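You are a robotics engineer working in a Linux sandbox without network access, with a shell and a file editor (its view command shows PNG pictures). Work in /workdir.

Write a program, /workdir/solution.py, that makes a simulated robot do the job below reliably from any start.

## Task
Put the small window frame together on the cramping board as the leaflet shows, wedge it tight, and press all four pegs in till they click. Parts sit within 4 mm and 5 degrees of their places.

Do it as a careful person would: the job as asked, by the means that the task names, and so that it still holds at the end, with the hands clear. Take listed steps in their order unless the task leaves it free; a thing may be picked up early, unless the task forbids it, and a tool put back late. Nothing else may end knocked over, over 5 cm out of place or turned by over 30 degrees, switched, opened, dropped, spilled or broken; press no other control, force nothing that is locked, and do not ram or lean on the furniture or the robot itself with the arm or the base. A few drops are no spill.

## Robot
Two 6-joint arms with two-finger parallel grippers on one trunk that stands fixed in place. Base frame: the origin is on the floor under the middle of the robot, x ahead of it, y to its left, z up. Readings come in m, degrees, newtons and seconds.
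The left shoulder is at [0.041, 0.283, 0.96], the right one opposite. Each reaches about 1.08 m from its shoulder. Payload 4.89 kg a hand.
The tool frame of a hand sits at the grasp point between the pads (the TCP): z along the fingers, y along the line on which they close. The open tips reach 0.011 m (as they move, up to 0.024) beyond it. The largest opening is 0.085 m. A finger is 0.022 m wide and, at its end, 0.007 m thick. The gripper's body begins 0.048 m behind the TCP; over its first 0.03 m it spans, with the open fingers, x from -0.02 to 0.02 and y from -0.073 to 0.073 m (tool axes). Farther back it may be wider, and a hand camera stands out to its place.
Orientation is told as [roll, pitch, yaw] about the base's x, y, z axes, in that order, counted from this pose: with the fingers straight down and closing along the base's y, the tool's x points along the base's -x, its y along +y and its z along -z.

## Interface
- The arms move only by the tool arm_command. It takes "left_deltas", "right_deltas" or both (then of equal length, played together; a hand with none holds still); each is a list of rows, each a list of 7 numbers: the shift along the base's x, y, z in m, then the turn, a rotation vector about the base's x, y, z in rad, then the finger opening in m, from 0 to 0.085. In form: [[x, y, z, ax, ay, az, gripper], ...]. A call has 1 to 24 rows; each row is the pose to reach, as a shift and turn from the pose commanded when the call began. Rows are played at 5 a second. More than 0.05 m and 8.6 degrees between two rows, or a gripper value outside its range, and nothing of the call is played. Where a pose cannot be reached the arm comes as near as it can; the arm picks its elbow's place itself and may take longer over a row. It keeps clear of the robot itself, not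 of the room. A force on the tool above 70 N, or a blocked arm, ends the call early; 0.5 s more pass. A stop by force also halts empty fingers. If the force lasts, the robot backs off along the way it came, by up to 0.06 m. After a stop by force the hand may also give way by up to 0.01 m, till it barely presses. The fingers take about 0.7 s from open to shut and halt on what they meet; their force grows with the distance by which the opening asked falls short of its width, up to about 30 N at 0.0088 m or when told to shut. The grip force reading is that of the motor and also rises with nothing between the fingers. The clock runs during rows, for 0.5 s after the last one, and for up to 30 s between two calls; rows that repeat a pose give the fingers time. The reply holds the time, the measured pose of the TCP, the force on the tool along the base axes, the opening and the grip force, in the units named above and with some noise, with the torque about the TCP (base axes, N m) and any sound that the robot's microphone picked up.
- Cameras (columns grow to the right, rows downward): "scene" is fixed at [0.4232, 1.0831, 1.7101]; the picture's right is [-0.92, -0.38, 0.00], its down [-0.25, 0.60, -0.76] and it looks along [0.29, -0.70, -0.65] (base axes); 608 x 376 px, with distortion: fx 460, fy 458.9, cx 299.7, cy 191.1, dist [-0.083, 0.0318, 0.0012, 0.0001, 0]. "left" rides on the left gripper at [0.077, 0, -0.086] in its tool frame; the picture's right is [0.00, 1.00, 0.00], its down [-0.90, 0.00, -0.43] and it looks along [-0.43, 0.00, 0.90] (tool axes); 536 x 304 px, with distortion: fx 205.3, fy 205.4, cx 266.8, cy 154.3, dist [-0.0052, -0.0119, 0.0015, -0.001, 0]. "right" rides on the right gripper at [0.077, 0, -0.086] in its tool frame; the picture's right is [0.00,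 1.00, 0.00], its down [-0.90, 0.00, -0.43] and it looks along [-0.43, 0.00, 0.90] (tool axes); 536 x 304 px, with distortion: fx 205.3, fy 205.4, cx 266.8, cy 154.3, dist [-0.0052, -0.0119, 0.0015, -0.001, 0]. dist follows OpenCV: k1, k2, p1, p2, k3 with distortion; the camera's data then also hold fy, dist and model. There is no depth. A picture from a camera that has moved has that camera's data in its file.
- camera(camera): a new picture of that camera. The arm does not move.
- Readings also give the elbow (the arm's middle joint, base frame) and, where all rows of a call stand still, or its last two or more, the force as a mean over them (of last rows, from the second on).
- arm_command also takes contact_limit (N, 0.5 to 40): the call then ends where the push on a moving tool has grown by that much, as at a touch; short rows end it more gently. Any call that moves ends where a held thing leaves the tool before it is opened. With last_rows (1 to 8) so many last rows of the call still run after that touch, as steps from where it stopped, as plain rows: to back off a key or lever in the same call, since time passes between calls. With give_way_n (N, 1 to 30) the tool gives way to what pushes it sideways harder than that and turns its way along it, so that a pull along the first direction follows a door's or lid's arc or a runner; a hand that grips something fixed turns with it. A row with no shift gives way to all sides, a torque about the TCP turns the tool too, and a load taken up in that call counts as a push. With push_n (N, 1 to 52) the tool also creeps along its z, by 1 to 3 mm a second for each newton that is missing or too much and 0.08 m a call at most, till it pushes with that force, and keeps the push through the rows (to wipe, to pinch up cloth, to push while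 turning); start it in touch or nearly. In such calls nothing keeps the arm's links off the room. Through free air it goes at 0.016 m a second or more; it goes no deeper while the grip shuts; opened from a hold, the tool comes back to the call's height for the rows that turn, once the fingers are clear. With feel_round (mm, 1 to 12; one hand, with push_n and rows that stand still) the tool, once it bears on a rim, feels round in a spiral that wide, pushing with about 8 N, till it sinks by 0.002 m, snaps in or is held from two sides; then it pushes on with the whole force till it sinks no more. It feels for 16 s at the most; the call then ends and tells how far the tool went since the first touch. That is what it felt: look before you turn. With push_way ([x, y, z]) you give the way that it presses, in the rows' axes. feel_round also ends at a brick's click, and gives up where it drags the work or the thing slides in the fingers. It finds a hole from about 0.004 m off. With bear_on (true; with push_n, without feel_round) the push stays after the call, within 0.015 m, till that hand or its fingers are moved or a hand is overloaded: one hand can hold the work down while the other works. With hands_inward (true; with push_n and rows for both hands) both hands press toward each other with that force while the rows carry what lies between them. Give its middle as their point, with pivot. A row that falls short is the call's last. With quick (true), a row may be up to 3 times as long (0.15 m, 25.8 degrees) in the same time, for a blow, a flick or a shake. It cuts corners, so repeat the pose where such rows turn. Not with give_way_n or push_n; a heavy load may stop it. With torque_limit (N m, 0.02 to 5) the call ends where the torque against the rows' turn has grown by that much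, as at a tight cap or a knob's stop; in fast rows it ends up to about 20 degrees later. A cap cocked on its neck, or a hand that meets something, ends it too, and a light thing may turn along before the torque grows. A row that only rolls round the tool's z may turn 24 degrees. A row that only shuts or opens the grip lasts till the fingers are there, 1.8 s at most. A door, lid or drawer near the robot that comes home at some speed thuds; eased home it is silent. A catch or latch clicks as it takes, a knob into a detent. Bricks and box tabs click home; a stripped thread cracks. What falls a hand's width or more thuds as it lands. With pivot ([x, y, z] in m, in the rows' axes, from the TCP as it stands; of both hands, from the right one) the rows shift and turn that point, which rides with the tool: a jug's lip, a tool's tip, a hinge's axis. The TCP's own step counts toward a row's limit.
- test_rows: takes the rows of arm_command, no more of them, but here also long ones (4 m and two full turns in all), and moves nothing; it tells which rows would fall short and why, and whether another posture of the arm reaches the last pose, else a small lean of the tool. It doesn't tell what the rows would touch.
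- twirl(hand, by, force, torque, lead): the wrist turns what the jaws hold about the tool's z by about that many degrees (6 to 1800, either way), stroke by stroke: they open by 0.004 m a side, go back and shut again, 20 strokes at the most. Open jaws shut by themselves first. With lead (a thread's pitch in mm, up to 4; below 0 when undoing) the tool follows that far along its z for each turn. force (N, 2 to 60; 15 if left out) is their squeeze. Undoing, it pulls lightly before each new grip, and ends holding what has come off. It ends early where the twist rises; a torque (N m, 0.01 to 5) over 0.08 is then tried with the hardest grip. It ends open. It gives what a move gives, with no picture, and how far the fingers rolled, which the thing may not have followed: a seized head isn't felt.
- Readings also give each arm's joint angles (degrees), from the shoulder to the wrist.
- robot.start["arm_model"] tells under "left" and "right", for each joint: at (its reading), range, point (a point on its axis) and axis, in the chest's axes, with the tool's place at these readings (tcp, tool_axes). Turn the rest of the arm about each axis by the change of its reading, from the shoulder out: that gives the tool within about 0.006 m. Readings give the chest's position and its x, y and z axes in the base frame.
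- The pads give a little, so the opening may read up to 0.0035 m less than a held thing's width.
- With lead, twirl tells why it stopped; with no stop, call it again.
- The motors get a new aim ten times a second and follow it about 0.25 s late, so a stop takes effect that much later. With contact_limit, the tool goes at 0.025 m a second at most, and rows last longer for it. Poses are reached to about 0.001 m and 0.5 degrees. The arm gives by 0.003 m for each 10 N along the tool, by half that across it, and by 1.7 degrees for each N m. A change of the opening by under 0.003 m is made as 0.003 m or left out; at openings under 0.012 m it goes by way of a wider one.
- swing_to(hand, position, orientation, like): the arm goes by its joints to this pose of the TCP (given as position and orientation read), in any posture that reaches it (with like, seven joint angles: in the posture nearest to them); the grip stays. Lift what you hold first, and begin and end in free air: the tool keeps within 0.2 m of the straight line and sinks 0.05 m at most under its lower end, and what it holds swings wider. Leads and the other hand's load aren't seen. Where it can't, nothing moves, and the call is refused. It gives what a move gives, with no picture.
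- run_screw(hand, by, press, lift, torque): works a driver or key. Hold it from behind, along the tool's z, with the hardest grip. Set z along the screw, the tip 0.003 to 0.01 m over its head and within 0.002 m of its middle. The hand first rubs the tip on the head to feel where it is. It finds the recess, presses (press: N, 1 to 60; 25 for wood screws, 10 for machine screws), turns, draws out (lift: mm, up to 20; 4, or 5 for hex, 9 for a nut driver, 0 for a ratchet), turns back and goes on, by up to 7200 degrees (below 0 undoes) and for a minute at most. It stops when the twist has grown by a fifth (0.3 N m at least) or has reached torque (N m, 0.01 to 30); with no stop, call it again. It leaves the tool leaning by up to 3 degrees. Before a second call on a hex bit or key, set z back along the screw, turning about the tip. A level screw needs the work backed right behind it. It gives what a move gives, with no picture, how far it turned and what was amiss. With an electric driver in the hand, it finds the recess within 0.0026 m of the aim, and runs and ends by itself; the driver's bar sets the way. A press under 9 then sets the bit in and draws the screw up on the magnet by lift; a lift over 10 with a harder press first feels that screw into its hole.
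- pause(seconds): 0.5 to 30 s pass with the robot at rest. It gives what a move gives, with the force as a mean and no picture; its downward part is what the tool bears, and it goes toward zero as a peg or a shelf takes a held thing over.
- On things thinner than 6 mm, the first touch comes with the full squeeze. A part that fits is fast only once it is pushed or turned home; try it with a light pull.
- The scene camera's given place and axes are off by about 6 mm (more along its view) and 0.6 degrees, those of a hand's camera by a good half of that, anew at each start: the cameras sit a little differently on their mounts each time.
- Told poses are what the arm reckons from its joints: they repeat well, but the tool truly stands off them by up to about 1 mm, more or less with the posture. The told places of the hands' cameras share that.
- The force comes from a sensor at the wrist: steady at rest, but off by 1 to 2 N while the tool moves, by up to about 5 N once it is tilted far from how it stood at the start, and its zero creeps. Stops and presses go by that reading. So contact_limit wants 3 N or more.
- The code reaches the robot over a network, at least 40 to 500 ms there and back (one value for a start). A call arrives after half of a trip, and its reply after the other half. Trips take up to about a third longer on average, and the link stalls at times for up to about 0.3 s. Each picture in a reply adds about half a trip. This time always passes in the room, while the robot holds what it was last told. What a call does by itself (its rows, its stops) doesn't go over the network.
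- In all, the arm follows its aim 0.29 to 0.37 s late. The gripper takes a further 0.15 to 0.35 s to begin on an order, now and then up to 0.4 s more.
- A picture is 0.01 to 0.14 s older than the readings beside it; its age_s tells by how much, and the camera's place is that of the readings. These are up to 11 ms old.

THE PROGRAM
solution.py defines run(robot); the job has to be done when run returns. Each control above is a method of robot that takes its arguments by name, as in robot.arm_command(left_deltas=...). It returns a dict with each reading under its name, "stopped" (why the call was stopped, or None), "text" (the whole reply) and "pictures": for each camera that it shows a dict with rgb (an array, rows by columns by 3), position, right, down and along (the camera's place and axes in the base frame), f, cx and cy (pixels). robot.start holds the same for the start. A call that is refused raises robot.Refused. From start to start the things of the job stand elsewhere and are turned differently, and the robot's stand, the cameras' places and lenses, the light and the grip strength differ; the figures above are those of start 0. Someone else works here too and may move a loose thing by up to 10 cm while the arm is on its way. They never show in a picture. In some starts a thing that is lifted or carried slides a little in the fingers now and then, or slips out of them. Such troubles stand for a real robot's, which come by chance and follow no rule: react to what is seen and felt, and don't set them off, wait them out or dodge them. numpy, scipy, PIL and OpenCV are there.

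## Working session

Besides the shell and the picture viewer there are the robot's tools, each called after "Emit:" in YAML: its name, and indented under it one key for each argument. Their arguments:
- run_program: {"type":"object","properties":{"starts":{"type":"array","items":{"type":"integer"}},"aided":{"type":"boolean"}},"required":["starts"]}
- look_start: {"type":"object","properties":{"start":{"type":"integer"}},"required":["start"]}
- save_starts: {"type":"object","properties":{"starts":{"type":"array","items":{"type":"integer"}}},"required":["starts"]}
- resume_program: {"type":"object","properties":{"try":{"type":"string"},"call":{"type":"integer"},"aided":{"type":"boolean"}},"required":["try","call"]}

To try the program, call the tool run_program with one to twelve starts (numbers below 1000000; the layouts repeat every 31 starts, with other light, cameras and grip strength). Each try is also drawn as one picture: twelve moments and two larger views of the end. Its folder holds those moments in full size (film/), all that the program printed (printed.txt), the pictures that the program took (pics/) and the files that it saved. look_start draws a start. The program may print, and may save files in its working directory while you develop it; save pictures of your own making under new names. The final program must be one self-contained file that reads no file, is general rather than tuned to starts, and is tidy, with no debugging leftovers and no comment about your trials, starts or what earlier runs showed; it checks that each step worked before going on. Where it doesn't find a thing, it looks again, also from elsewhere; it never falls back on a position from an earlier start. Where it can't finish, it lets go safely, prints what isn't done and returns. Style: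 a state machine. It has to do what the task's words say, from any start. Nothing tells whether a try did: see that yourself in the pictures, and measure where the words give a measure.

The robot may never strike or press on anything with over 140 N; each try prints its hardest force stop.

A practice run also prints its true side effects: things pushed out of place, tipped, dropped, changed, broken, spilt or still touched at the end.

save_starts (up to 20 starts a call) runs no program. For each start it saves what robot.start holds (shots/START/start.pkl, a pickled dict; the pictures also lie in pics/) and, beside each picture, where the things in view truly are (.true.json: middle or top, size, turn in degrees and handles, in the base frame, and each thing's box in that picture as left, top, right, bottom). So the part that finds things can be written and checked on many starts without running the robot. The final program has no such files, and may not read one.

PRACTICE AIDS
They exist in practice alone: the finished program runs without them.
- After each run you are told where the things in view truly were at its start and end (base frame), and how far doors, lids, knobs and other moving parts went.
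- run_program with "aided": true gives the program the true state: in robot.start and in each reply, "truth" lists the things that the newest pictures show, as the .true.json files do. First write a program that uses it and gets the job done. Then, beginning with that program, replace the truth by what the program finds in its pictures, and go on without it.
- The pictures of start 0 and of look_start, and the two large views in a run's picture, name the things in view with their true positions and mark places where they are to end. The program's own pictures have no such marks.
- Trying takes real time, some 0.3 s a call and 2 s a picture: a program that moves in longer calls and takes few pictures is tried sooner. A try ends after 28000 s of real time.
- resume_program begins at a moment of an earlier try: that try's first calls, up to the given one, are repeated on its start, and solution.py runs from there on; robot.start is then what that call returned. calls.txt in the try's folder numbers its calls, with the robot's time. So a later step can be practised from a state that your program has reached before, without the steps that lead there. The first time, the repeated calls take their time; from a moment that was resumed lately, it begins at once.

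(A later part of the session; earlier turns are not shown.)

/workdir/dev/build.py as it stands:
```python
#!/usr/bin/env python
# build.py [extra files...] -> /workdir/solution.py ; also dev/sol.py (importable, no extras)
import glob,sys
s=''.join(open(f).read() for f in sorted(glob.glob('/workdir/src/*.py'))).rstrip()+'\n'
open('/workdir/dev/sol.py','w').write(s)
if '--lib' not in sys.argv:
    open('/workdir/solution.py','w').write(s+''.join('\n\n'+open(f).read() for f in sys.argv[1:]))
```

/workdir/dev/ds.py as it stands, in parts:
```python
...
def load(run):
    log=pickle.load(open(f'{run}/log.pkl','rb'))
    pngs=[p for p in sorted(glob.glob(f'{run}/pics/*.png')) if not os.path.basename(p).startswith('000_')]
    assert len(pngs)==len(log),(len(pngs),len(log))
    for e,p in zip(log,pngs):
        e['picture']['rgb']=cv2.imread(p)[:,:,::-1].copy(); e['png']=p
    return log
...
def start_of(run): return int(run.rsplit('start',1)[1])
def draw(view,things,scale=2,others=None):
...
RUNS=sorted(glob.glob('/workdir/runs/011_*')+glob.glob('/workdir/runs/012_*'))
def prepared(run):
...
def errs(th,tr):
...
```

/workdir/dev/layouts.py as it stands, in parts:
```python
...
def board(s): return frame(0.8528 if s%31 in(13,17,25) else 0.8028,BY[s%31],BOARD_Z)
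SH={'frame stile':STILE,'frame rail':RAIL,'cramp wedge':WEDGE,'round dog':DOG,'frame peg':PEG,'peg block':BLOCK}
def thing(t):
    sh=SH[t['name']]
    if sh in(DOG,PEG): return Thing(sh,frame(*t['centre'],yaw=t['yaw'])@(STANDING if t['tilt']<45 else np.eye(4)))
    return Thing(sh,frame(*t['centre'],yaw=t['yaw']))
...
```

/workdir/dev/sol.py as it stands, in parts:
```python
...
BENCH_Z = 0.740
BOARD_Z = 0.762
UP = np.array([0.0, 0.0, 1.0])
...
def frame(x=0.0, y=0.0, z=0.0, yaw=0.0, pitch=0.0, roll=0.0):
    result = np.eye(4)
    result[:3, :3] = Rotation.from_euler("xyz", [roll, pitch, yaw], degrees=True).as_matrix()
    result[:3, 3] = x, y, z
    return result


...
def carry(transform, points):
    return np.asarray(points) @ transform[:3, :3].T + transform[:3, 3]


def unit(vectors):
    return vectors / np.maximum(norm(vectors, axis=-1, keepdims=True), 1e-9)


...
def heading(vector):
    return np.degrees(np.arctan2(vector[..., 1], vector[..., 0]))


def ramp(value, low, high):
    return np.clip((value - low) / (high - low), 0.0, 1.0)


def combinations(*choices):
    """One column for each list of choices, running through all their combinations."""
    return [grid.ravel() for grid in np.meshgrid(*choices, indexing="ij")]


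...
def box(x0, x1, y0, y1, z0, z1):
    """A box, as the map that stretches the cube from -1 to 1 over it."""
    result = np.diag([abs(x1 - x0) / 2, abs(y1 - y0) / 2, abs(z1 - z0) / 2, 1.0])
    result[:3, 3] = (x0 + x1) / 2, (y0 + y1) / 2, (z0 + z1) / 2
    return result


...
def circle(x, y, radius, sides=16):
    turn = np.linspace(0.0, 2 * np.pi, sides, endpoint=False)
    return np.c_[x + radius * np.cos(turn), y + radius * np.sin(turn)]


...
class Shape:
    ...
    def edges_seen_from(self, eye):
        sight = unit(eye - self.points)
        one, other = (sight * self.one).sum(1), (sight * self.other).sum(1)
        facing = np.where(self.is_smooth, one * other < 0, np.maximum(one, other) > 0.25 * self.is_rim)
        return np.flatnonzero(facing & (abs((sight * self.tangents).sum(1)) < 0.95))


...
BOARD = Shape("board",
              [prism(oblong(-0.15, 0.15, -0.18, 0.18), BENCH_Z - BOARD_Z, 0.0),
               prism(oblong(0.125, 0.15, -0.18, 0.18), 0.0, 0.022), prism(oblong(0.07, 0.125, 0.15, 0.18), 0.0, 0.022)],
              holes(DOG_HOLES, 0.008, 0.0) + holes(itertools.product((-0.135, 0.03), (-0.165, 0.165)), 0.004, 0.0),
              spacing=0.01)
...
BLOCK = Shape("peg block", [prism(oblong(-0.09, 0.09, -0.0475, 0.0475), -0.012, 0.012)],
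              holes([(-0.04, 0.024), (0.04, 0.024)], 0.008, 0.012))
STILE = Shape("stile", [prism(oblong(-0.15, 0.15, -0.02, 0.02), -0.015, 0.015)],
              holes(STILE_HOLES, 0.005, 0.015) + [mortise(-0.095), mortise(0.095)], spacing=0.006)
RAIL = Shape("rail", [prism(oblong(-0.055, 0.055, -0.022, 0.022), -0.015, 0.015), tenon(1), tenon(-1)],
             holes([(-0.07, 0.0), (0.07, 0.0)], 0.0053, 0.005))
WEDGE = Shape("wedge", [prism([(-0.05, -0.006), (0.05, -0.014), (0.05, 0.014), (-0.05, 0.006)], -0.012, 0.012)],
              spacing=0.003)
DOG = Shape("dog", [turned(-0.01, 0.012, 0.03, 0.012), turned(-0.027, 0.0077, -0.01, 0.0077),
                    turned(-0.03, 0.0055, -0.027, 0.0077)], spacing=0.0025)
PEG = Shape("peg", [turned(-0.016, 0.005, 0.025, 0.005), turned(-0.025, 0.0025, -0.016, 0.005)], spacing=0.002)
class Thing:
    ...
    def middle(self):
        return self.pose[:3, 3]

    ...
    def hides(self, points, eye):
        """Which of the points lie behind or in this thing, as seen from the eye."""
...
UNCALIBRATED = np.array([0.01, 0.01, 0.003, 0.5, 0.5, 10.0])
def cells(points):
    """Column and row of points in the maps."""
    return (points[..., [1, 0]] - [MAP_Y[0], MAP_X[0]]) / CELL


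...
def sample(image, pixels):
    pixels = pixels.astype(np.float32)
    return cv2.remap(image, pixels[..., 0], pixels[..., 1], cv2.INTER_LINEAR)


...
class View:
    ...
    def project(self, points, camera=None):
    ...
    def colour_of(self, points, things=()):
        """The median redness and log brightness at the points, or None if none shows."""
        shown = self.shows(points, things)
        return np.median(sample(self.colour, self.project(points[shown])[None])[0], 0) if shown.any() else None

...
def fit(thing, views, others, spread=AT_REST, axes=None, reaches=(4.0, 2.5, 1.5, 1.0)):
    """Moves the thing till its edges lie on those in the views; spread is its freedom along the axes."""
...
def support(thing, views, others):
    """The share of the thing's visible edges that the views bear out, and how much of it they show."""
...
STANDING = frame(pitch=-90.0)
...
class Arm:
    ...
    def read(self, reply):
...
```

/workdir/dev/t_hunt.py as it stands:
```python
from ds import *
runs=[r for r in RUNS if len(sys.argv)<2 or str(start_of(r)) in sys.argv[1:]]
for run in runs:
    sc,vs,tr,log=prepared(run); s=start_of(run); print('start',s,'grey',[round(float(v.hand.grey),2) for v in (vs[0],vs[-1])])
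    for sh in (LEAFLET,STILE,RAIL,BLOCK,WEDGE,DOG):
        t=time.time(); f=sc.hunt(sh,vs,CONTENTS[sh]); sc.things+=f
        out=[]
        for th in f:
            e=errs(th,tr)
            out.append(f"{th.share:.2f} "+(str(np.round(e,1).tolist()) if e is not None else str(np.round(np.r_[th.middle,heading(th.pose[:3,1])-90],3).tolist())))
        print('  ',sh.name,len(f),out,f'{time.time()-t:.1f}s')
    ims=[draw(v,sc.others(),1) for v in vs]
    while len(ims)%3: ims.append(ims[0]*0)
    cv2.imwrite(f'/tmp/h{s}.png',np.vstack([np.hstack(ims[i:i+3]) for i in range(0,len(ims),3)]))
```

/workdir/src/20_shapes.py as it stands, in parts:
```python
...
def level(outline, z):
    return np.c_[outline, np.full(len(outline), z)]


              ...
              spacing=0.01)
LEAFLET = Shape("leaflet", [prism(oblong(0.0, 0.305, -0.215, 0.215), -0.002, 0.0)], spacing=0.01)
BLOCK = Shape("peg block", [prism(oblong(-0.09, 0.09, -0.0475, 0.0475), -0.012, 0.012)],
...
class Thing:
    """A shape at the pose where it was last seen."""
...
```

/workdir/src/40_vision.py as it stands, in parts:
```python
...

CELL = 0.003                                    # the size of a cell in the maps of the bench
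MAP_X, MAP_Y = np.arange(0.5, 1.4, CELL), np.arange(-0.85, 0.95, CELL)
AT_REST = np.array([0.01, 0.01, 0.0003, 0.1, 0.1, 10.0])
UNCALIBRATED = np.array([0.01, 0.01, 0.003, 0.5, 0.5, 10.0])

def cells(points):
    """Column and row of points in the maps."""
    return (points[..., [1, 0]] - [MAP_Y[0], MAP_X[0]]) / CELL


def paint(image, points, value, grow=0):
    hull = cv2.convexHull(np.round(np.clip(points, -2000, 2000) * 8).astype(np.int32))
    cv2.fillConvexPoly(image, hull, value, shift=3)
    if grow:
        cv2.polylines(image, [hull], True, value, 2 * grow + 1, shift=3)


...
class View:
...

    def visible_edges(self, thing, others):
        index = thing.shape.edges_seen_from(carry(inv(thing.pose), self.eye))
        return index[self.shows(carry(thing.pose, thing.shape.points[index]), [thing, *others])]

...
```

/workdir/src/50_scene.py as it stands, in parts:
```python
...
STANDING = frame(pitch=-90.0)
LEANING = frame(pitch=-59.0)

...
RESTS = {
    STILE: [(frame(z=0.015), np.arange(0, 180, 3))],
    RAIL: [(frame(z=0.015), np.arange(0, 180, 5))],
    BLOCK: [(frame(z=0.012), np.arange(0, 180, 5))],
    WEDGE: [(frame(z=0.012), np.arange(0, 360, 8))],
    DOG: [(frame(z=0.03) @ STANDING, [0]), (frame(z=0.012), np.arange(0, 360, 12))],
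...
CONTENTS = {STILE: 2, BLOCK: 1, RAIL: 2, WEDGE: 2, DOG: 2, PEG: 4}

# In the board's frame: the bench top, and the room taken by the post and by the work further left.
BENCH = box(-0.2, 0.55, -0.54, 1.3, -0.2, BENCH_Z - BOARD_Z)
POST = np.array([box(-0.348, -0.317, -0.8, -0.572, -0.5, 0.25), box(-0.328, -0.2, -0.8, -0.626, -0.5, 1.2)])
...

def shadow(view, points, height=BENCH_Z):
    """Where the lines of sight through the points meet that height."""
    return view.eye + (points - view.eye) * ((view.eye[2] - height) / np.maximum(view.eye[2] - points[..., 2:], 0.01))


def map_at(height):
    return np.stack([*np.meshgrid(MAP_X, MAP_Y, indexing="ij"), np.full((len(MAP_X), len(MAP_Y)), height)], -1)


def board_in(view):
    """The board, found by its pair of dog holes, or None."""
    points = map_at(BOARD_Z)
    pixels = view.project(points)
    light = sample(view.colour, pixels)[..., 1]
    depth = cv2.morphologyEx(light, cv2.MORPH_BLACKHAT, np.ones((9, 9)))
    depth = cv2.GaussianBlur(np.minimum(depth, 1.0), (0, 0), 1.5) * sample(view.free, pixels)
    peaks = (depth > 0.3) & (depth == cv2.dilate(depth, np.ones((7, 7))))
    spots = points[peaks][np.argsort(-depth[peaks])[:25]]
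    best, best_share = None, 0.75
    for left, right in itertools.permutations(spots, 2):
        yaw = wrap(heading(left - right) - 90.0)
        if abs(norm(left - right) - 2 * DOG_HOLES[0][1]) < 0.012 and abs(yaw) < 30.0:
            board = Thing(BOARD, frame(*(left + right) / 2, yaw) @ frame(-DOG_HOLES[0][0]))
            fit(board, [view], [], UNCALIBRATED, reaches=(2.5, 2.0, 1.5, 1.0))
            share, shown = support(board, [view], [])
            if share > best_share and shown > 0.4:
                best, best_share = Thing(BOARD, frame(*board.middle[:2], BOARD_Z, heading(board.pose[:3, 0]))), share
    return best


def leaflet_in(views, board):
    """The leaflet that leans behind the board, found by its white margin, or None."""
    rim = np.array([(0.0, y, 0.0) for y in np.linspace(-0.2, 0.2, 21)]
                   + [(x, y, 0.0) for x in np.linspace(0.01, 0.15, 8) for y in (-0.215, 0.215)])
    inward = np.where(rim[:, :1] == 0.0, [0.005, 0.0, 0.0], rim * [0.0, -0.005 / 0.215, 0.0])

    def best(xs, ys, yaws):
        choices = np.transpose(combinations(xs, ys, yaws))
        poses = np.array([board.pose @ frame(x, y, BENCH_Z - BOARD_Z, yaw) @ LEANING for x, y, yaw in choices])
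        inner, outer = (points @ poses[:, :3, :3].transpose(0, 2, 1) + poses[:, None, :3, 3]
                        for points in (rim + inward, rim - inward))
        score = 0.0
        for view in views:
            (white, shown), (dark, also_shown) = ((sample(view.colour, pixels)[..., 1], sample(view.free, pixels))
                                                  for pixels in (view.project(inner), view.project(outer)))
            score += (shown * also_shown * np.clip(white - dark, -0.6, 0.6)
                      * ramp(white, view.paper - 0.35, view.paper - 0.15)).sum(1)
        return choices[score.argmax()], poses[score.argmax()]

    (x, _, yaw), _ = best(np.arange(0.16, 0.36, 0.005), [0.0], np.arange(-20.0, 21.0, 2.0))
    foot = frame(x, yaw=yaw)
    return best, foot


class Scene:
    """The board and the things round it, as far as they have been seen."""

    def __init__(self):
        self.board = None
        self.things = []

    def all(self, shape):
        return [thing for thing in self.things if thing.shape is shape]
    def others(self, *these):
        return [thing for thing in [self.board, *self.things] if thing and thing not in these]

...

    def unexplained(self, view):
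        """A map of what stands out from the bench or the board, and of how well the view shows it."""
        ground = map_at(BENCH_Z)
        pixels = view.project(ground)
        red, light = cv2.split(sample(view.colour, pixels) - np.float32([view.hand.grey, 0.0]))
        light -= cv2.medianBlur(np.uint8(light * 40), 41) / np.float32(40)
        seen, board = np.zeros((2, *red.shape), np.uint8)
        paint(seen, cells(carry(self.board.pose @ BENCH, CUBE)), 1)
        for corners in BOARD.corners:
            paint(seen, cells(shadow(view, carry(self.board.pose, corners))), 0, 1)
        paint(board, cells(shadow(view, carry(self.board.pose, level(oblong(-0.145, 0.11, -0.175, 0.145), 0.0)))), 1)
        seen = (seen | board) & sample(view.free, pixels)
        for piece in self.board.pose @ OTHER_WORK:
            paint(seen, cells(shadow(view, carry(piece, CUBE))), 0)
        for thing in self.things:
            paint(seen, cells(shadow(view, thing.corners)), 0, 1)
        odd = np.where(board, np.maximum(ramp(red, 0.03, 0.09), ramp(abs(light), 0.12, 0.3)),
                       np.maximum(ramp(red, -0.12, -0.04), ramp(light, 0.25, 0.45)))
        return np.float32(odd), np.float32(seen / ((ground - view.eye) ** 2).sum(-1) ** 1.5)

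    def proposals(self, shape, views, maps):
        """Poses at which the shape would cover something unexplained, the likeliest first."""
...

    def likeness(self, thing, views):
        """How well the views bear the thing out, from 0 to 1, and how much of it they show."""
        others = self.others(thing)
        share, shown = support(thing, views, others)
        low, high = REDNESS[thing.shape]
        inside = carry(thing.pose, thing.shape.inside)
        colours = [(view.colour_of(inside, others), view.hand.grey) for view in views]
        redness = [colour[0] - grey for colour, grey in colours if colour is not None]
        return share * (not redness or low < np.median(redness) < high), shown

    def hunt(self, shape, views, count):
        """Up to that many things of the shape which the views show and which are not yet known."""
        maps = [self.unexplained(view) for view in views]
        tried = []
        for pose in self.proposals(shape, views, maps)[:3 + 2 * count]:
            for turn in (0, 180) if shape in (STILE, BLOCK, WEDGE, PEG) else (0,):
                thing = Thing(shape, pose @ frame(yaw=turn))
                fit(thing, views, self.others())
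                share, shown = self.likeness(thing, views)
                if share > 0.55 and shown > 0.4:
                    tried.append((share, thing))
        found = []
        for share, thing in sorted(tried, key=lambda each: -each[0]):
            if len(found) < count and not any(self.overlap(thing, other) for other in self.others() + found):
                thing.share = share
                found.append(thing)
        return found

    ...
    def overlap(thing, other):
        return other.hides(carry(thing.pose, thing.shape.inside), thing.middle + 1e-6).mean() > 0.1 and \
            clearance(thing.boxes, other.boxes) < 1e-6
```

```bash
cd /workdir && python - <<'EOF'
p='src/50_scene.py'; s=open(p).read()
a=s.index("def leaflet_in"); b=s.index("class Scene:")
s=s[:a]+'''def leaflet_in(views, board):
    """The leaflet that leans behind the board, found by its white margin, or None."""
    rim = np.array([(0.0, y, 0.0) for y in np.linspace(-0.2, 0.2, 12)]
                   + [(x, y, 0.0) for x in np.linspace(0.01, 0.13, 6) for y in (-0.21, 0.21)])
    inward = np.where(rim[:, :1] == 0.0, [0.007, 0.0, 0.0], rim * [0.0, -0.007 / 0.21, 0.0])
    feet = level(np.transpose(combinations(np.arange(0.16, 0.34, 0.007), np.arange(-0.24, 0.24, 0.01))), BENCH_Z - BOARD_Z)
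    tried = []
    for yaw in np.arange(-20.0, 21.0, 2.5):
        inner, outer = (carry(board.pose, feet[:, None] + carry(frame(yaw=yaw) @ LEANING, rim + way * inward)) for way in (1, -1))
        score = np.zeros(len(feet))
        for view in views:
            inside, outside = view.project(inner), view.project(outer)
            step = sample(view.colour, inside)[..., 1] - sample(view.colour, outside)[..., 1]
            score += (np.clip(step, -0.6, 0.6) * sample(view.free, inside) * sample(view.free, outside)).sum(1)
        tried.append((score.max(), Thing(LEAFLET, board.pose @ frame(*feet[score.argmax()], yaw) @ LEANING)))
    leaflet = max(tried, key=lambda each: each[0])[1]
    fit(leaflet, views, [board], UNCALIBRATED)
    share, _ = support(leaflet, views, [board])
    leaflet.share = share
    return leaflet if share > 0.5 else None


'''+s[b:]
open(p,'w').write(s)
p='src/20_shapes.py'; s=open(p).read()
s=s.replace("-0.215, 0.215), -0.002","-0.21, 0.21), -0.002"); open(p,'w').write(s)
EOF
cd dev && python build.py --lib && python - <<'EOF'
from ds import *
for run in RUNS:
    sc,vs,tr,log=prepared(run); s=start_of(run)
    L=[t for t in tr if 'leaf' in t['name']][0]
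    t=time.time(); l=leaflet_in(vs,sc.board); t=time.time()-t
    if l is None: print(s,None); continue
    T=frame(*L['centre'],yaw=L['yaw']+90)@frame(-0.0965,0,-0.133)
    print(s,np.round((l.middle-T[:3,3])*1000,1),round(heading(l.pose[:3,1])-90-L['yaw']-90,1),round(float(l.share),2),round(t,1),np.round(np.degrees(np.arcsin(l.pose[2,0])),1))
EOF
```

```text
13 [-1.  -0.3  5.6] 0.5 0.9 0.6 60.0
2 [0.2 0.4 5.6] 0.2 0.99 0.6 59.3
1 [-0.4  1.   5.7] -0.6 0.98 0.6 59.7
16 [-0.1 -0.7  5. ] -0.1 0.96 0.6 59.8
17 [ 0.2 -1.2  5.5] 0.6 1.0 0.6 59.4
18 [ 1.4 -0.7  5. ] -0.5 0.98 0.6 60.3
23 [-1.5 -1.1  5.8] -0.3 0.99 0.7 59.3
24 [ 0.2 -1.7  5.3] 0.4 0.97 0.6 59.5
27 [-0.5  0.8  6.2] -0.3 0.98 0.6 59.7
29 [-0.6 -1.8  4.9] 0.2 0.93 0.7 59.6
4 [-1.6  1.9  5.8] 0.1 0.97 0.6 59.6
7 [-0.1  0.9  6.1] -0.4 1.0 0.7 59.2
```

```bash
cd /workdir && python - <<'EOF'
p='src/50_scene.py'; s=open(p).read()
s=s.replace("LEANING = frame(pitch=-59.0)","LEANING = frame(z=0.005, pitch=-59.6)").replace("    leaflet.share = share\n","").replace("return leaflet if share > 0.5 else None","return leaflet if share > 0.6 else None")
open(p,'w').write(s)
p='dev/t_hunt.py'; s=open(p).read()
s=s.replace("    for sh in (LEAFLET,STILE","    sc.things.append(leaflet_in(vs,sc.board))\n    for sh in (STILE")
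s=s.replace("        print('  ',sh.name","        if len(f)<CONTENTS[sh] or sh is DOG or any(abs(errs(th,tr)).max()>3 for th in f if errs(th,tr) is not None): print('  ',sh.name")
open(p,'w').write(s)
EOF
cd dev && python build.py --lib && (python t_hunt.py 13 1 17 18 23 24 > /tmp/a.txt & python t_hunt.py 27 29 7 4 2 16 > /tmp/b.txt; wait; cat /tmp/a.txt /tmp/b.txt)
```

```text
start 13 grey [0.03, 0.06]
   dog 2 ['0.88 [-1.0, -0.2, 0.1, 0.0]', '0.82 [-0.9, 0.6, -0.4, 0.0]'] 1.0s
start 1 grey [-0.02, 0.04]
   dog 2 ['0.92 [-0.1, 0.6, -0.6, 0.0]', '0.67 [0.1, -0.4, -0.5, 0.0]'] 1.0s
start 17 grey [0.03, 0.09]
   dog 2 ['0.97 [0.8, -0.8, -0.5, 0.0]', '0.95 [0.9, 0.1, -0.4, 0.0]'] 1.0s
start 18 grey [-0.05, 0.02]
   dog 2 ['0.93 [0.5, -1.2, -0.3, 0.0]', '0.85 [0.7, -0.7, -0.1, 0.0]'] 1.0s
start 23 grey [0.01, -0.08]
   dog 1 ['0.64 [268.1, 94.6, -18.0, 0.0]'] 0.9s
start 24 grey [0.04, 0.03]
   dog 1 ['0.91 [-0.3, -0.2, -1.0, 0.0]'] 0.8s
start 2 grey [-0.01, 0.05]
   dog 1 ['0.92 [0.4, 0.3, -0.1, 0.0]'] 0.9s
start 16 grey [0.02, -0.0]
   dog 0 [] 0.8s
start 27 grey [0.06, 0.08]
   dog 2 ['0.95 [0.6, 0.0, -0.4, 0.0]', '0.90 [1.7, -0.1, -0.8, 0.0]'] 1.0s
start 29 grey [0.0, 0.01]
   dog 2 ['0.91 [0.0, -0.9, -0.4, 0.0]', '0.58 [331.2, -193.9, -18.0, 0.0]'] 0.8s
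start 4 grey [-0.03, -0.03]
   dog 1 ['0.98 [-0.5, 1.4, -0.5, 0.0]'] 0.9s
start 7 grey [0.08, 0.06]
   dog 2 ['0.97 [0.8, 0.8, -0.2, 0.0]', '0.87 [-0.1, 0.9, -0.3, 0.0]'] 1.0s
```

```bash
cd /workdir/dev && cat > t_dog.py <<'EOF'
from ds import *
runs=[r for r in RUNS if len(sys.argv)<2 or str(start_of(r)) in sys.argv[1:]]
maps_out=[];crops=[]
for run in runs:
    sc,vs,tr,log=prepared(run); s=start_of(run)
    sc.things.append(leaflet_in(vs,sc.board))
    for sh in (STILE,RAIL,BLOCK,WEDGE): sc.things+=sc.hunt(sh,vs,CONTENTS[sh])
    pickle.dump([(t.shape.name,t.pose) for t in sc.things],open(f'/tmp/sc{s}.pkl','wb'))
    maps=[sc.unexplained(v) for v in vs]
    tot=0.03+sum(o*w for o,w in maps); wt=0.1+sum(w for o,w in maps)
    im=cv2.cvtColor(np.uint8(255*tot/wt),cv2.COLOR_GRAY2BGR)
    props=sc.proposals(DOG,vs,maps)
    for t in tr:
        if t['name']=='round dog':
            cv2.circle(im,tuple(int(x) for x in cells(np.array(t['centre']))),14,(0,0,255),1)
            rank=[i for i,p in enumerate(props) if norm(p[:3,3]-t['centre'])<0.014]
            yaws=[0] if t['tilt']<45 else [90,-90]
            res=[]
            for y in yaws:
                th=Thing(DOG,frame(*t['centre'],yaw=t['yaw']+y)@(STANDING if t['tilt']<45 else np.eye(4)))
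                fit(th,vs,sc.others()); sh,shown=support(th,vs,sc.others())
                cols=[(v.colour_of(carry(th.pose,DOG.inside),sc.others()),v.hand.grey) for v in vs]
                res.append((round(float(sh),2),round(shown,2),np.round(np.median([c[0]-g for c,g in cols if c is not None]),2)))
            print(s,t['centre'],t['tilt'],'rank',rank,'of',len(props),res)
    cv2.putText(im,str(s),(5,20),0,0.7,(0,255,255),2)
    maps_out.append(im[:, 60:540])
while len(maps_out)%3: maps_out.append(maps_out[0]*0)
cv2.imwrite('/tmp/m.png',np.vstack([np.hstack(maps_out[i:i+3]) for i in range(0,len(maps_out),3)]))
EOF
python t_dog.py
```

```text
13 [0.919, -0.599, 0.77] 0 rank [0] of 32 [(0.81, 0.63, np.float32(-0.06))]
13 [1.073, -0.418, 0.77] 0 rank [6] of 32 [(0.89, 0.76, np.float32(-0.07))]
2 [0.996, -0.304, 0.77] 0 rank [0] of 41 [(0.92, 0.72, np.float32(-0.06))]
2 [0.892, -0.288, 0.752] 90 rank [26] of 41 [(0.59, 0.92, np.float32(-0.01)), (0.74, 0.77, np.float32(-0.01))]
1 [0.831, -0.297, 0.77] 0 rank [0] of 53 [(0.67, 0.75, np.float32(0.04))]
1 [0.807, -0.246, 0.77] 0 rank [2] of 53 [(0.92, 0.75, np.float32(0.02))]
16 [0.986, -0.367, 0.77] 0 rank [10] of 41 [(0.94, 0.75, np.float32(-0.08))]
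16 [0.98, -0.288, 0.752] 90 rank [12] of 41 [(0.74, 0.93, np.float32(-0.03)), (0.63, 0.76, np.float32(-0.01))]
17 [0.965, -0.428, 0.77] 0 rank [1] of 53 [(0.94, 0.75, np.float32(0.03))]
17 [1.045, -0.41, 0.77] 0 rank [0] of 53 [(0.97, 0.76, np.float32(0.01))]
18 [0.868, -0.253, 0.752] 90 rank [2] of 48 [(0.62, 0.92, np.float32(0.05)), (0.85, 0.94, np.float32(0.0))]
18 [0.997, -0.384, 0.77] 0 rank [0] of 48 [(0.93, 0.71, np.float32(-0.04))]
23 [0.768, -0.299, 0.77] 0 rank [31] of 45 [(0.95, 0.73, np.float32(-0.08))]
23 [1.025, -0.338, 0.77] 0 rank [27] of 45 [(0.96, 0.76, np.float32(-0.11))]
24 [0.906, -0.596, 0.77] 0 rank [0] of 50 [(0.91, 0.75, np.float32(-0.01))]
24 [0.968, -0.248, 0.77] 0 rank [48] of 50 [(0.86, 0.41, np.float32(0.02))]
27 [1.005, -0.311, 0.77] 0 rank [1] of 34 [(0.95, 0.76, np.float32(-0.06))]
27 [0.875, -0.369, 0.77] 0 rank [0] of 34 [(0.91, 0.75, np.float32(-0.05))]
29 [0.967, 0.116, 0.77] 0 rank [] of 46 [(0.82, 0.45, np.float32(0.02))]
29 [0.771, -0.134, 0.77] 0 rank [0] of 46 [(0.91, 0.71, np.float32(-0.0))]
4 [0.978, -0.093, 0.77] 0 rank [20] of 39 [(0.89, 0.62, np.float32(0.0))]
4 [1.056, -0.347, 0.77] 0 rank [0] of 39 [(0.98, 0.74, np.float32(-0.04))]
7 [0.944, -0.325, 0.77] 0 rank [1] of 44 [(0.86, 0.71, np.float32(0.0))]
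7 [1.134, -0.377, 0.77] 0 rank [0] of 44 [(0.96, 0.74, np.float32(-0.07))]
```

View /tmp/m.png

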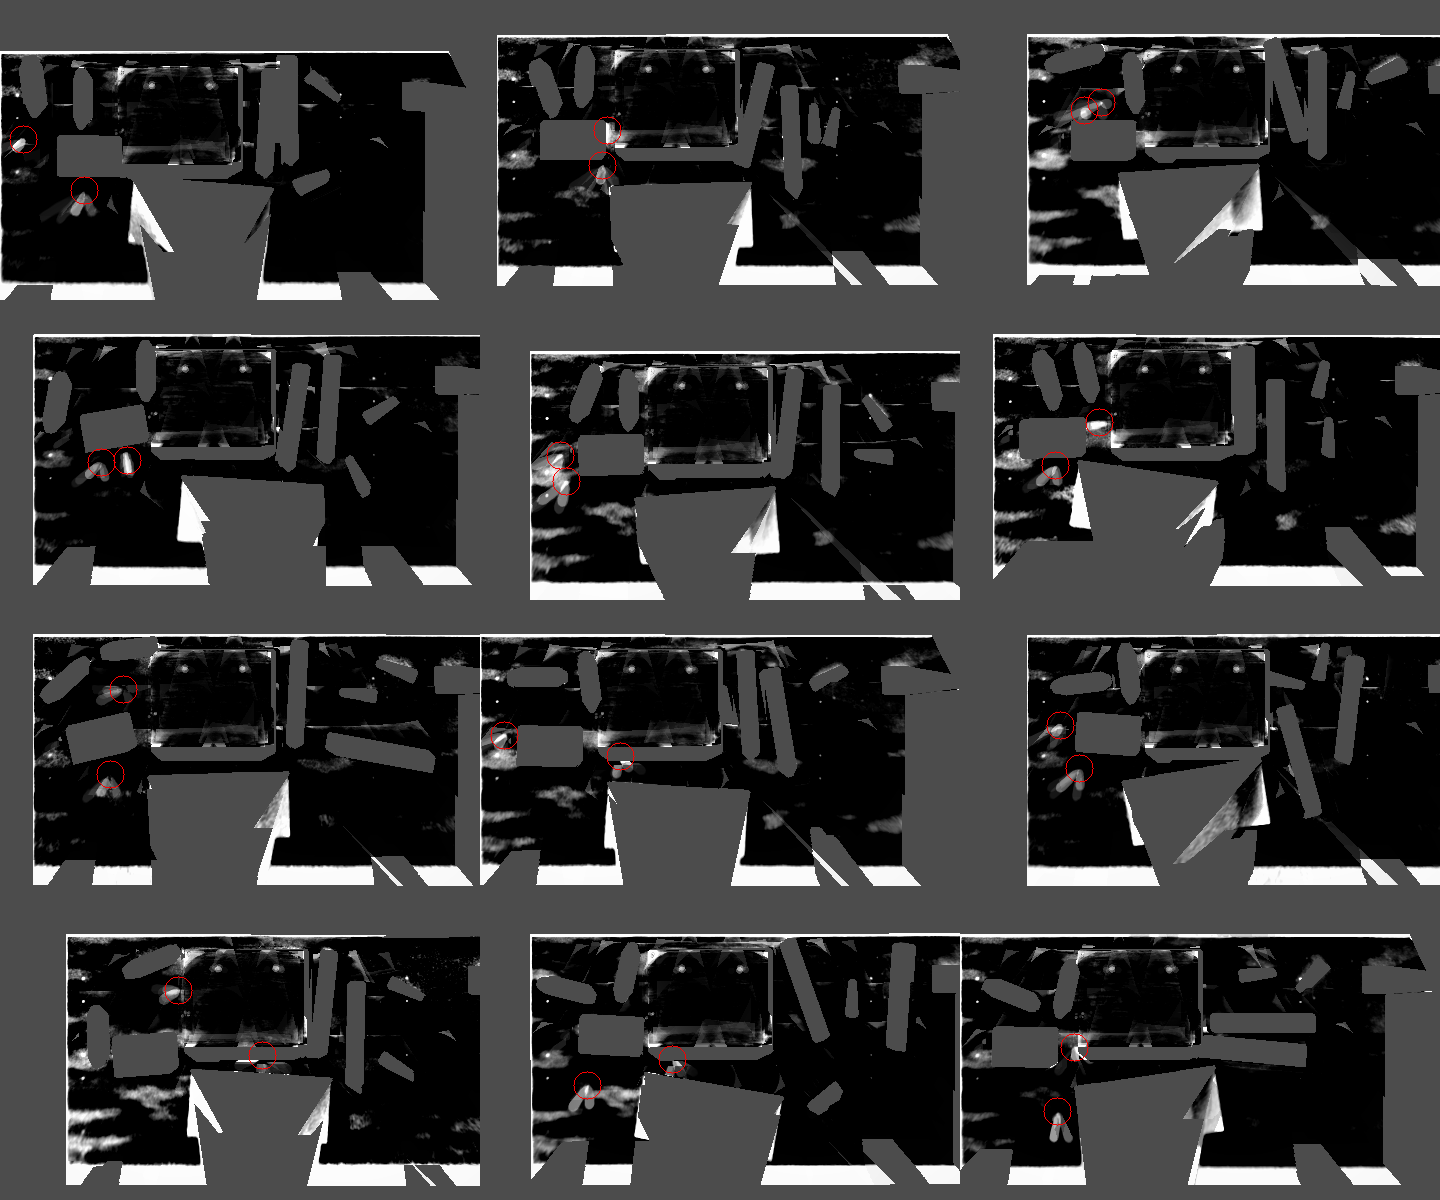

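```bash
cd /workdir && cp src/50_scene.py /tmp/50_old.py && python - <<'EOF'
p='src/40_vision.py'; s=open(p).read()
s=s.replace('''CELL = 0.003                                    # the size of a cell in the maps of the bench
MAP_X, MAP_Y = np.arange(0.5, 1.4, CELL), np.arange(-0.85, 0.95, CELL)
''','''CELL = 0.002                                    # the size of a cell in the maps of the bench
''')
a=s.index("def cells(points)"); b=s.index("def paint(")
s=s[:a]+'''def lattice(x0, x1, y0, y1, z):
    """The points of a map, with x running along its rows and y down its columns."""
    x, y = np.meshgrid(np.arange(x0, x1, CELL), np.arange(y0, y1, CELL))
    return np.stack([x, y, np.full(x.shape, z)], -1)


'''+s[b:]
s=s.replace('''    def visible_edges(self''','''    def edge_map(self, points, things):
        """The edges in a level map, as doubled angles, and how well each cell is seen past the things."""
        pixels = self.project(points)
        tone = sample(self.tone, pixels)
        across, down = (cv2.Sobel(tone, cv2.CV_32F, *way) / (8 * tone[..., :1] + 200.0) for way in ((1, 0), (0, 1)))
        doubled = np.stack([(across ** 2 - down ** 2).sum(-1), 2 * (across * down).sum(-1)], -1)
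        slope = np.sqrt(norm(doubled, axis=-1))
        strength = ramp(slope, 0.008, 0.04) * slope / (cv2.dilate(slope, np.ones((3, 3))) + 1e-6)
        free = self.free.copy()
        for corners in (carry(thing.pose, corners) for thing in things for corners in thing.shape.corners):
            if corners[:, 2].max() > points[0, 0, 2]:
                paint(free, self.project(np.maximum(corners, [-9.0, -9.0, points[0, 0, 2]])), 0)
        return unit(doubled) * strength[..., None], sample(free, pixels) / ((points - self.eye) ** 2).sum(-1) ** 1.5

    def visible_edges(self''')
open(p,'w').write(s)

p='src/50_scene.py'; s=open(p).read()
a=s.index("def shadow("); b=s.index("def board_in")
s=s[:a]+s[b:]
s=s.replace("points = map_at(BOARD_Z)","points = lattice(0.5, 1.1, -0.5, 0.6, BOARD_Z)").replace("np.ones((9, 9)))\n    depth = cv2.GaussianBlur(np.minimum(depth, 1.0), (0, 0), 1.5)","np.ones((13, 13)))\n    depth = cv2.GaussianBlur(np.minimum(depth, 1.0), (0, 0), 2.2)").replace("cv2.dilate(depth, np.ones((7, 7)))","cv2.dilate(depth, np.ones((11, 11)))")
a=s.index("    def unexplained"); b=s.index("    def likeness")
s=s[:a]+'''    def proposals(self, shape, views):
        """Free places at which the views show the shape's outline, the likeliest first."""
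        found = []
        for (rest, yaws), (floor, extent) in itertools.product(RESTS[shape], TOPS):
            outline, tangents = outline_from_above(shape, rest)
            points = lattice(*np.add(extent, np.repeat(self.board.middle[:2], 2)), floor + np.median(outline[:, 2]))
            maps = [view.edge_map(points, self.others()) for view in views]
            edges = sum(edge * weight[..., None] for edge, weight in maps) / (1.0 + sum(weight for _, weight in maps))[..., None]
            scores = np.array([sum(cv2.filter2D(np.float32(edges[..., i]), -1, kernel)
                                   for i, kernel in enumerate(edge_filters(outline, tangents, yaw))) for yaw in yaws])
            best = scores.max(0)
            peaks = (best > 0.15) & (best == cv2.dilate(best, np.ones((7, 7))))
            for score, point, yaw in zip(best[peaks], points[peaks], np.take(yaws, scores[:, peaks].argmax(0))):
                if self.floor(point) == floor:
                    found.append((score, frame(*point[:2], floor, yaw) @ rest))
        things = (Thing(shape, pose) for _, pose in sorted(found, key=lambda each: -each[0]))
        return (thing.pose for thing in things if not any(self.overlap(thing, other) for other in self.others()))

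'''+s[b:]
s=s.replace('''        maps = [self.unexplained(view) for view in views]
''','').replace("for pose in self.proposals(shape, views, maps)[:3 + 2 * count]:","for pose in itertools.islice(self.proposals(shape, views), 6 + 3 * count):")
s=s.replace('''def board_in(view):''','''def outline_from_above(shape, rest):
    """The edge samples that the resting shape shows from straight above, and their directions."""
    index = shape.edges_seen_from(carry(inv(rest), 5 * UP))
    points = carry(rest, shape.points[index])
    shown = ~Thing(shape, rest).hides(points, 5 * UP) & (points[:, 2] > 0.8 * rest[2, 3])
    return points[shown], shape.tangents[index[shown]] @ rest[:3, :3].T


def edge_filters(outline, tangents, yaw):
    """The pair of filters that matches the turned outline to a map of doubled angles."""
    half = int(norm(outline[:, :2], axis=1).max() / CELL) + 2
    columns, rows = np.round(carry(frame(yaw=yaw), outline)[:, :2] / CELL).astype(int).T + half
    doubled = 2 * np.radians(heading(tangents) + yaw + 90.0)
    filters = np.zeros((2, 2 * half + 1, 2 * half + 1), np.float32)
    np.add.at(filters, (slice(None), rows, columns), np.array([np.cos(doubled), np.sin(doubled)]) / len(outline))
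    return filters


def board_in(view):''')
s=s.replace('''# In the board's frame:''','''# The heights of the bench and of the board, and how far each reaches from the board's middle.
TOPS = [(BENCH_Z, (-0.22, 0.48, -0.56, 0.76)), (BOARD_Z, (-0.19, 0.19, -0.22, 0.22))]
# In the board's frame:''')
s=s.replace("BENCH = box(-0.2, 0.55,","BENCH = box(-0.2, 0.49,")
open(p,'w').write(s)
p='dev/t_dog.py'; s=open(p).read()
a=s.index("    maps=[sc.unex"); b=s.index("    for t in tr:")
s=s[:a]+"    t0=time.time(); props=list(itertools.islice(sc.proposals(DOG,vs),60)); print('t',round(time.time()-t0,1),[t.shape.name[0] for t in sc.things])\n"+s[b:]
s=s[:s.index("    cv2.putText")]
s='\n'.join(l for l in s.split('\n') if 'cv2.circle' not in l)
open(p,'w').write(s)
EOF
cd dev && python build.py --lib && time (python t_dog.py 13 1 17 18 23 24 > /tmp/a.txt 2>&1 & python t_dog.py 27 29 7 4 2 16 > /tmp/b.txt 2>&1; wait; cat /tmp/a.txt /tmp/b.txt)
```

```text
t 2.0 ['l', 's', 's', 'r', 'r', 'p', 'w', 'w']
13 [0.919, -0.599, 0.77] 0 rank [0] of 60 [(0.81, 0.63, np.float32(-0.06))]
13 [1.073, -0.418, 0.77] 0 rank [1] of 60 [(0.89, 0.76, np.float32(-0.07))]
t 2.0 ['l', 's', 's', 'r', 'r', 'p', 'w', 'w']
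1 [0.831, -0.297, 0.77] 0 rank [0] of 60 [(0.67, 0.75, np.float32(0.04))]
1 [0.807, -0.246, 0.77] 0 rank [1] of 60 [(0.92, 0.75, np.float32(0.02))]
t 2.1 ['l', 's', 's', 'r', 'r', 'p', 'w', 'w']
17 [0.965, -0.428, 0.77] 0 rank [1] of 60 [(0.94, 0.75, np.float32(0.03))]
17 [1.045, -0.41, 0.77] 0 rank [0] of 60 [(0.97, 0.76, np.float32(0.01))]
t 2.1 ['l', 's', 's', 'r', 'r', 'p', 'w', 'w']
18 [0.868, -0.253, 0.752] 90 rank [] of 60 [(0.62, 0.92, np.float32(0.05)), (0.85, 0.94, np.float32(0.0))]
18 [0.997, -0.384, 0.77] 0 rank [0] of 60 [(0.93, 0.71, np.float32(-0.04))]
t 2.0 ['l', 's', 's', 'r', 'r', 'p', 'w', 'w']
23 [0.768, -0.299, 0.77] 0 rank [0] of 60 [(0.95, 0.73, np.float32(-0.08))]
23 [1.025, -0.338, 0.77] 0 rank [1] of 60 [(0.96, 0.76, np.float32(-0.11))]
t 2.1 ['l', 's', 's', 'r', 'r', 'p', 'w', 'w']
24 [0.906, -0.596, 0.77] 0 rank [1] of 60 [(0.9, 0.76, np.float32(-0.01))]
24 [0.968, -0.248, 0.77] 0 rank [0] of 60 [(0.85, 0.41, np.float32(0.02))]
t 2.0 ['l', 's', 's', 'r', 'r', 'p', 'w', 'w']
2 [0.996, -0.304, 0.77] 0 rank [0] of 60 [(0.93, 0.72, np.float32(-0.06))]
2 [0.892, -0.288, 0.752] 90 rank [] of 60 [(0.58, 0.91, np.float32(-0.01)), (0.73, 0.77, np.float32(-0.01))]
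t 2.0 ['l', 's', 's', 'r', 'r', 'p', 'w', 'w']
16 [0.986, -0.367, 0.77] 0 rank [0] of 60 [(0.95, 0.75, np.float32(-0.08))]
16 [0.98, -0.288, 0.752] 90 rank [] of 60 [(0.74, 0.93, np.float32(-0.03)), (0.62, 0.76, np.float32(-0.01))]
t 2.1 ['l', 's', 's', 'r', 'r', 'p', 'w', 'w']
27 [1.005, -0.311, 0.77] 0 rank [1] of 60 [(0.95, 0.76, np.float32(-0.05))]
27 [0.875, -0.369, 0.77] 0 rank [0] of 60 [(0.92, 0.75, np.float32(-0.06))]
t 2.1 ['l', 's', 's', 'r', 'r', 'p', 'w', 'w']
29 [0.967, 0.116, 0.77] 0 rank [1] of 60 [(0.83, 0.45, np.float32(0.03))]
29 [0.771, -0.134, 0.77] 0 rank [0] of 60 [(0.91, 0.71, np.float32(-0.0))]
t 2.1 ['l', 's', 's', 'r', 'r', 'p', 'w', 'w']
4 [0.978, -0.093, 0.77] 0 rank [1] of 60 [(0.89, 0.62, np.float32(0.0))]
4 [1.056, -0.347, 0.77] 0 rank [0] of 60 [(0.98, 0.74, np.float32(-0.04))]
t 2.1 ['l', 's', 's', 'r', 'r', 'p', 'w', 'w']
7 [0.944, -0.325, 0.77] 0 rank [1] of 60 [(0.86, 0.71, np.float32(0.0))]
7 [1.134, -0.377, 0.77] 0 rank [0] of 60 [(0.97, 0.74, np.float32(-0.07))]
real	1m34.034s
user	3m3.568s
sys	0m2.133s
```

```bash
cd /workdir/dev && cat >> ds.py <<'EOF'
BYNAME={s.name:s for s in (LEAFLET,STILE,RAIL,BLOCK,WEDGE,DOG,PEG,BOARD)}
def crop(v,th,others=(),r=40,scale=4,overlay=True):
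    im=draw(v,[th] if overlay else [],scale,list(others) or None); c=v.project(th.middle[None])[0]*scale
    im=cv2.copyMakeBorder(im,*[r*scale]*4,0); x,y=int(c[0])+r*scale,int(c[1])+r*scale
    if not(r*scale<=x<im.shape[1]-r*scale and r*scale<=y<im.shape[0]-r*scale): return None
    return im[y-r*scale:y+r*scale,x-r*scale:x+r*scale]
def sheet(ims,cols,out='/tmp/m.png'):
    ims=[i for i in ims if i is not None]
    while len(ims)%cols: ims.append(ims[0]*0)
    cv2.imwrite(out,np.vstack([np.hstack(ims[i:i+cols]) for i in range(0,len(ims),cols)]))
EOF
python - <<'EOF'
from ds import *
ims=[]
o,t=outline_from_above(DOG,frame(z=0.012)); print(len(o),np.median(o[:,2]),np.round(o*1000).astype(int).tolist())
for s,sg in((2,-90),(16,90),(18,-90)):
    run=[r for r in RUNS if start_of(r)==s][0]
    sc,vs,tr,log=prepared(run); sc.things=[Thing(BYNAME[n],p) for n,p in pickle.load(open(f'/tmp/sc{s}.pkl','rb'))]
    t=[t for t in tr if t['name']=='round dog' and t['tilt']>45][0]
    th=Thing(DOG,frame(*t['centre'],yaw=t['yaw']+sg)); fit(th,vs,sc.others())
    ims+=[crop(vs[i],th,sc.others()) for i in (7,10,11,12,13)]
sheet([i if i is not None else np.zeros((320,320,3),np.uint8) for i in ims],5)
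EOF
```

```text
108 0.014921453323644708 [[-9, 12, 12], [-6, 12, 12], [-4, 12, 12], [-1, 12, 12], [1, 12, 12], [4, 12, 12], [6, 12, 12], [9, 12, 12], [11, 12, 12], [14, 12, 12], [16, 12, 12], [19, 12, 12], [21, 12, 12], [24, 12, 12], [26, 12, 12], [29, 12, 12], [-10, 11, 17], [30, 11, 17], [-10, 9, 19], [30, 9, 19], [-10, 7, 21], [30, 7, 21], [-10, 5, 23], [30, 5, 23], [-10, 2, 24], [30, 2, 24], [-10, -2, 24], [30, -2, 24], [-10, -5, 23], [30, -5, 23], [-10, -7, 21], [30, -7, 21], [-10, -9, 19], [30, -9, 19], [-10, -11, 17], [30, -11, 17], [-9, -12, 12], [-6, -12, 12], [-4, -12, 12], [-1, -12, 12], [1, -12, 12], [4, -12, 12], [6, -12, 12], [9, -12, 12], [11, -12, 12], [14, -12, 12], [16, -12, 12], [19, -12, 12], [21, -12, 12], [24, -12, 12], [26, -12, 12], [29, -12, 12], [-26, 8, 12], [-23, 8, 12], [-21, 8, 12], [-18, 8, 12], [-16, 8, 12], [-14, 8, 12], [-11, 8, 12], [-27, 7, 15], [-10, 7, 15], [-27, 6, 17], [-10, 6, 17], [-27, 5, 18], [-10, 5, 18], [-27, 3, 19], [-10, 3, 19], [-27, 1, 20], [-10, 1, 20], [-27, -1, 20], [-10, -1, 20], [-27, -3, 19], [-10, -3, 19], [-27, -5, 18], [-10, -5, 18], [-27, -6, 17], [-10, -6, 17], [-27, -7, 15], [-10, -7, 15], [-26, -8, 12], [-23, -8, 12], [-21, -8, 12], [-18, -8, 12], [-16, -8, 12], [-14, -8, 12], [-11, -8, 12], [-28, 7, 12], [-30, 5, 14], [-27, 7, 15], [-30, 4, 15], [-27, 6, 17], [-30, 3, 16], [-27, 5, 18], [-30, 2, 17], [-27, 3, 19], [-30, 1, 17], [-27, 1, 20], [-30, -1, 17], [-27, -1, 20], [-30, -2, 17], [-27, -3, 19], [-30, -3, 16], [-27, -5, 18], [-30, -4, 15], [-27, -6, 17], [-30, -5, 14], [-27, -7, 15], [-28, -7, 12]]
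```

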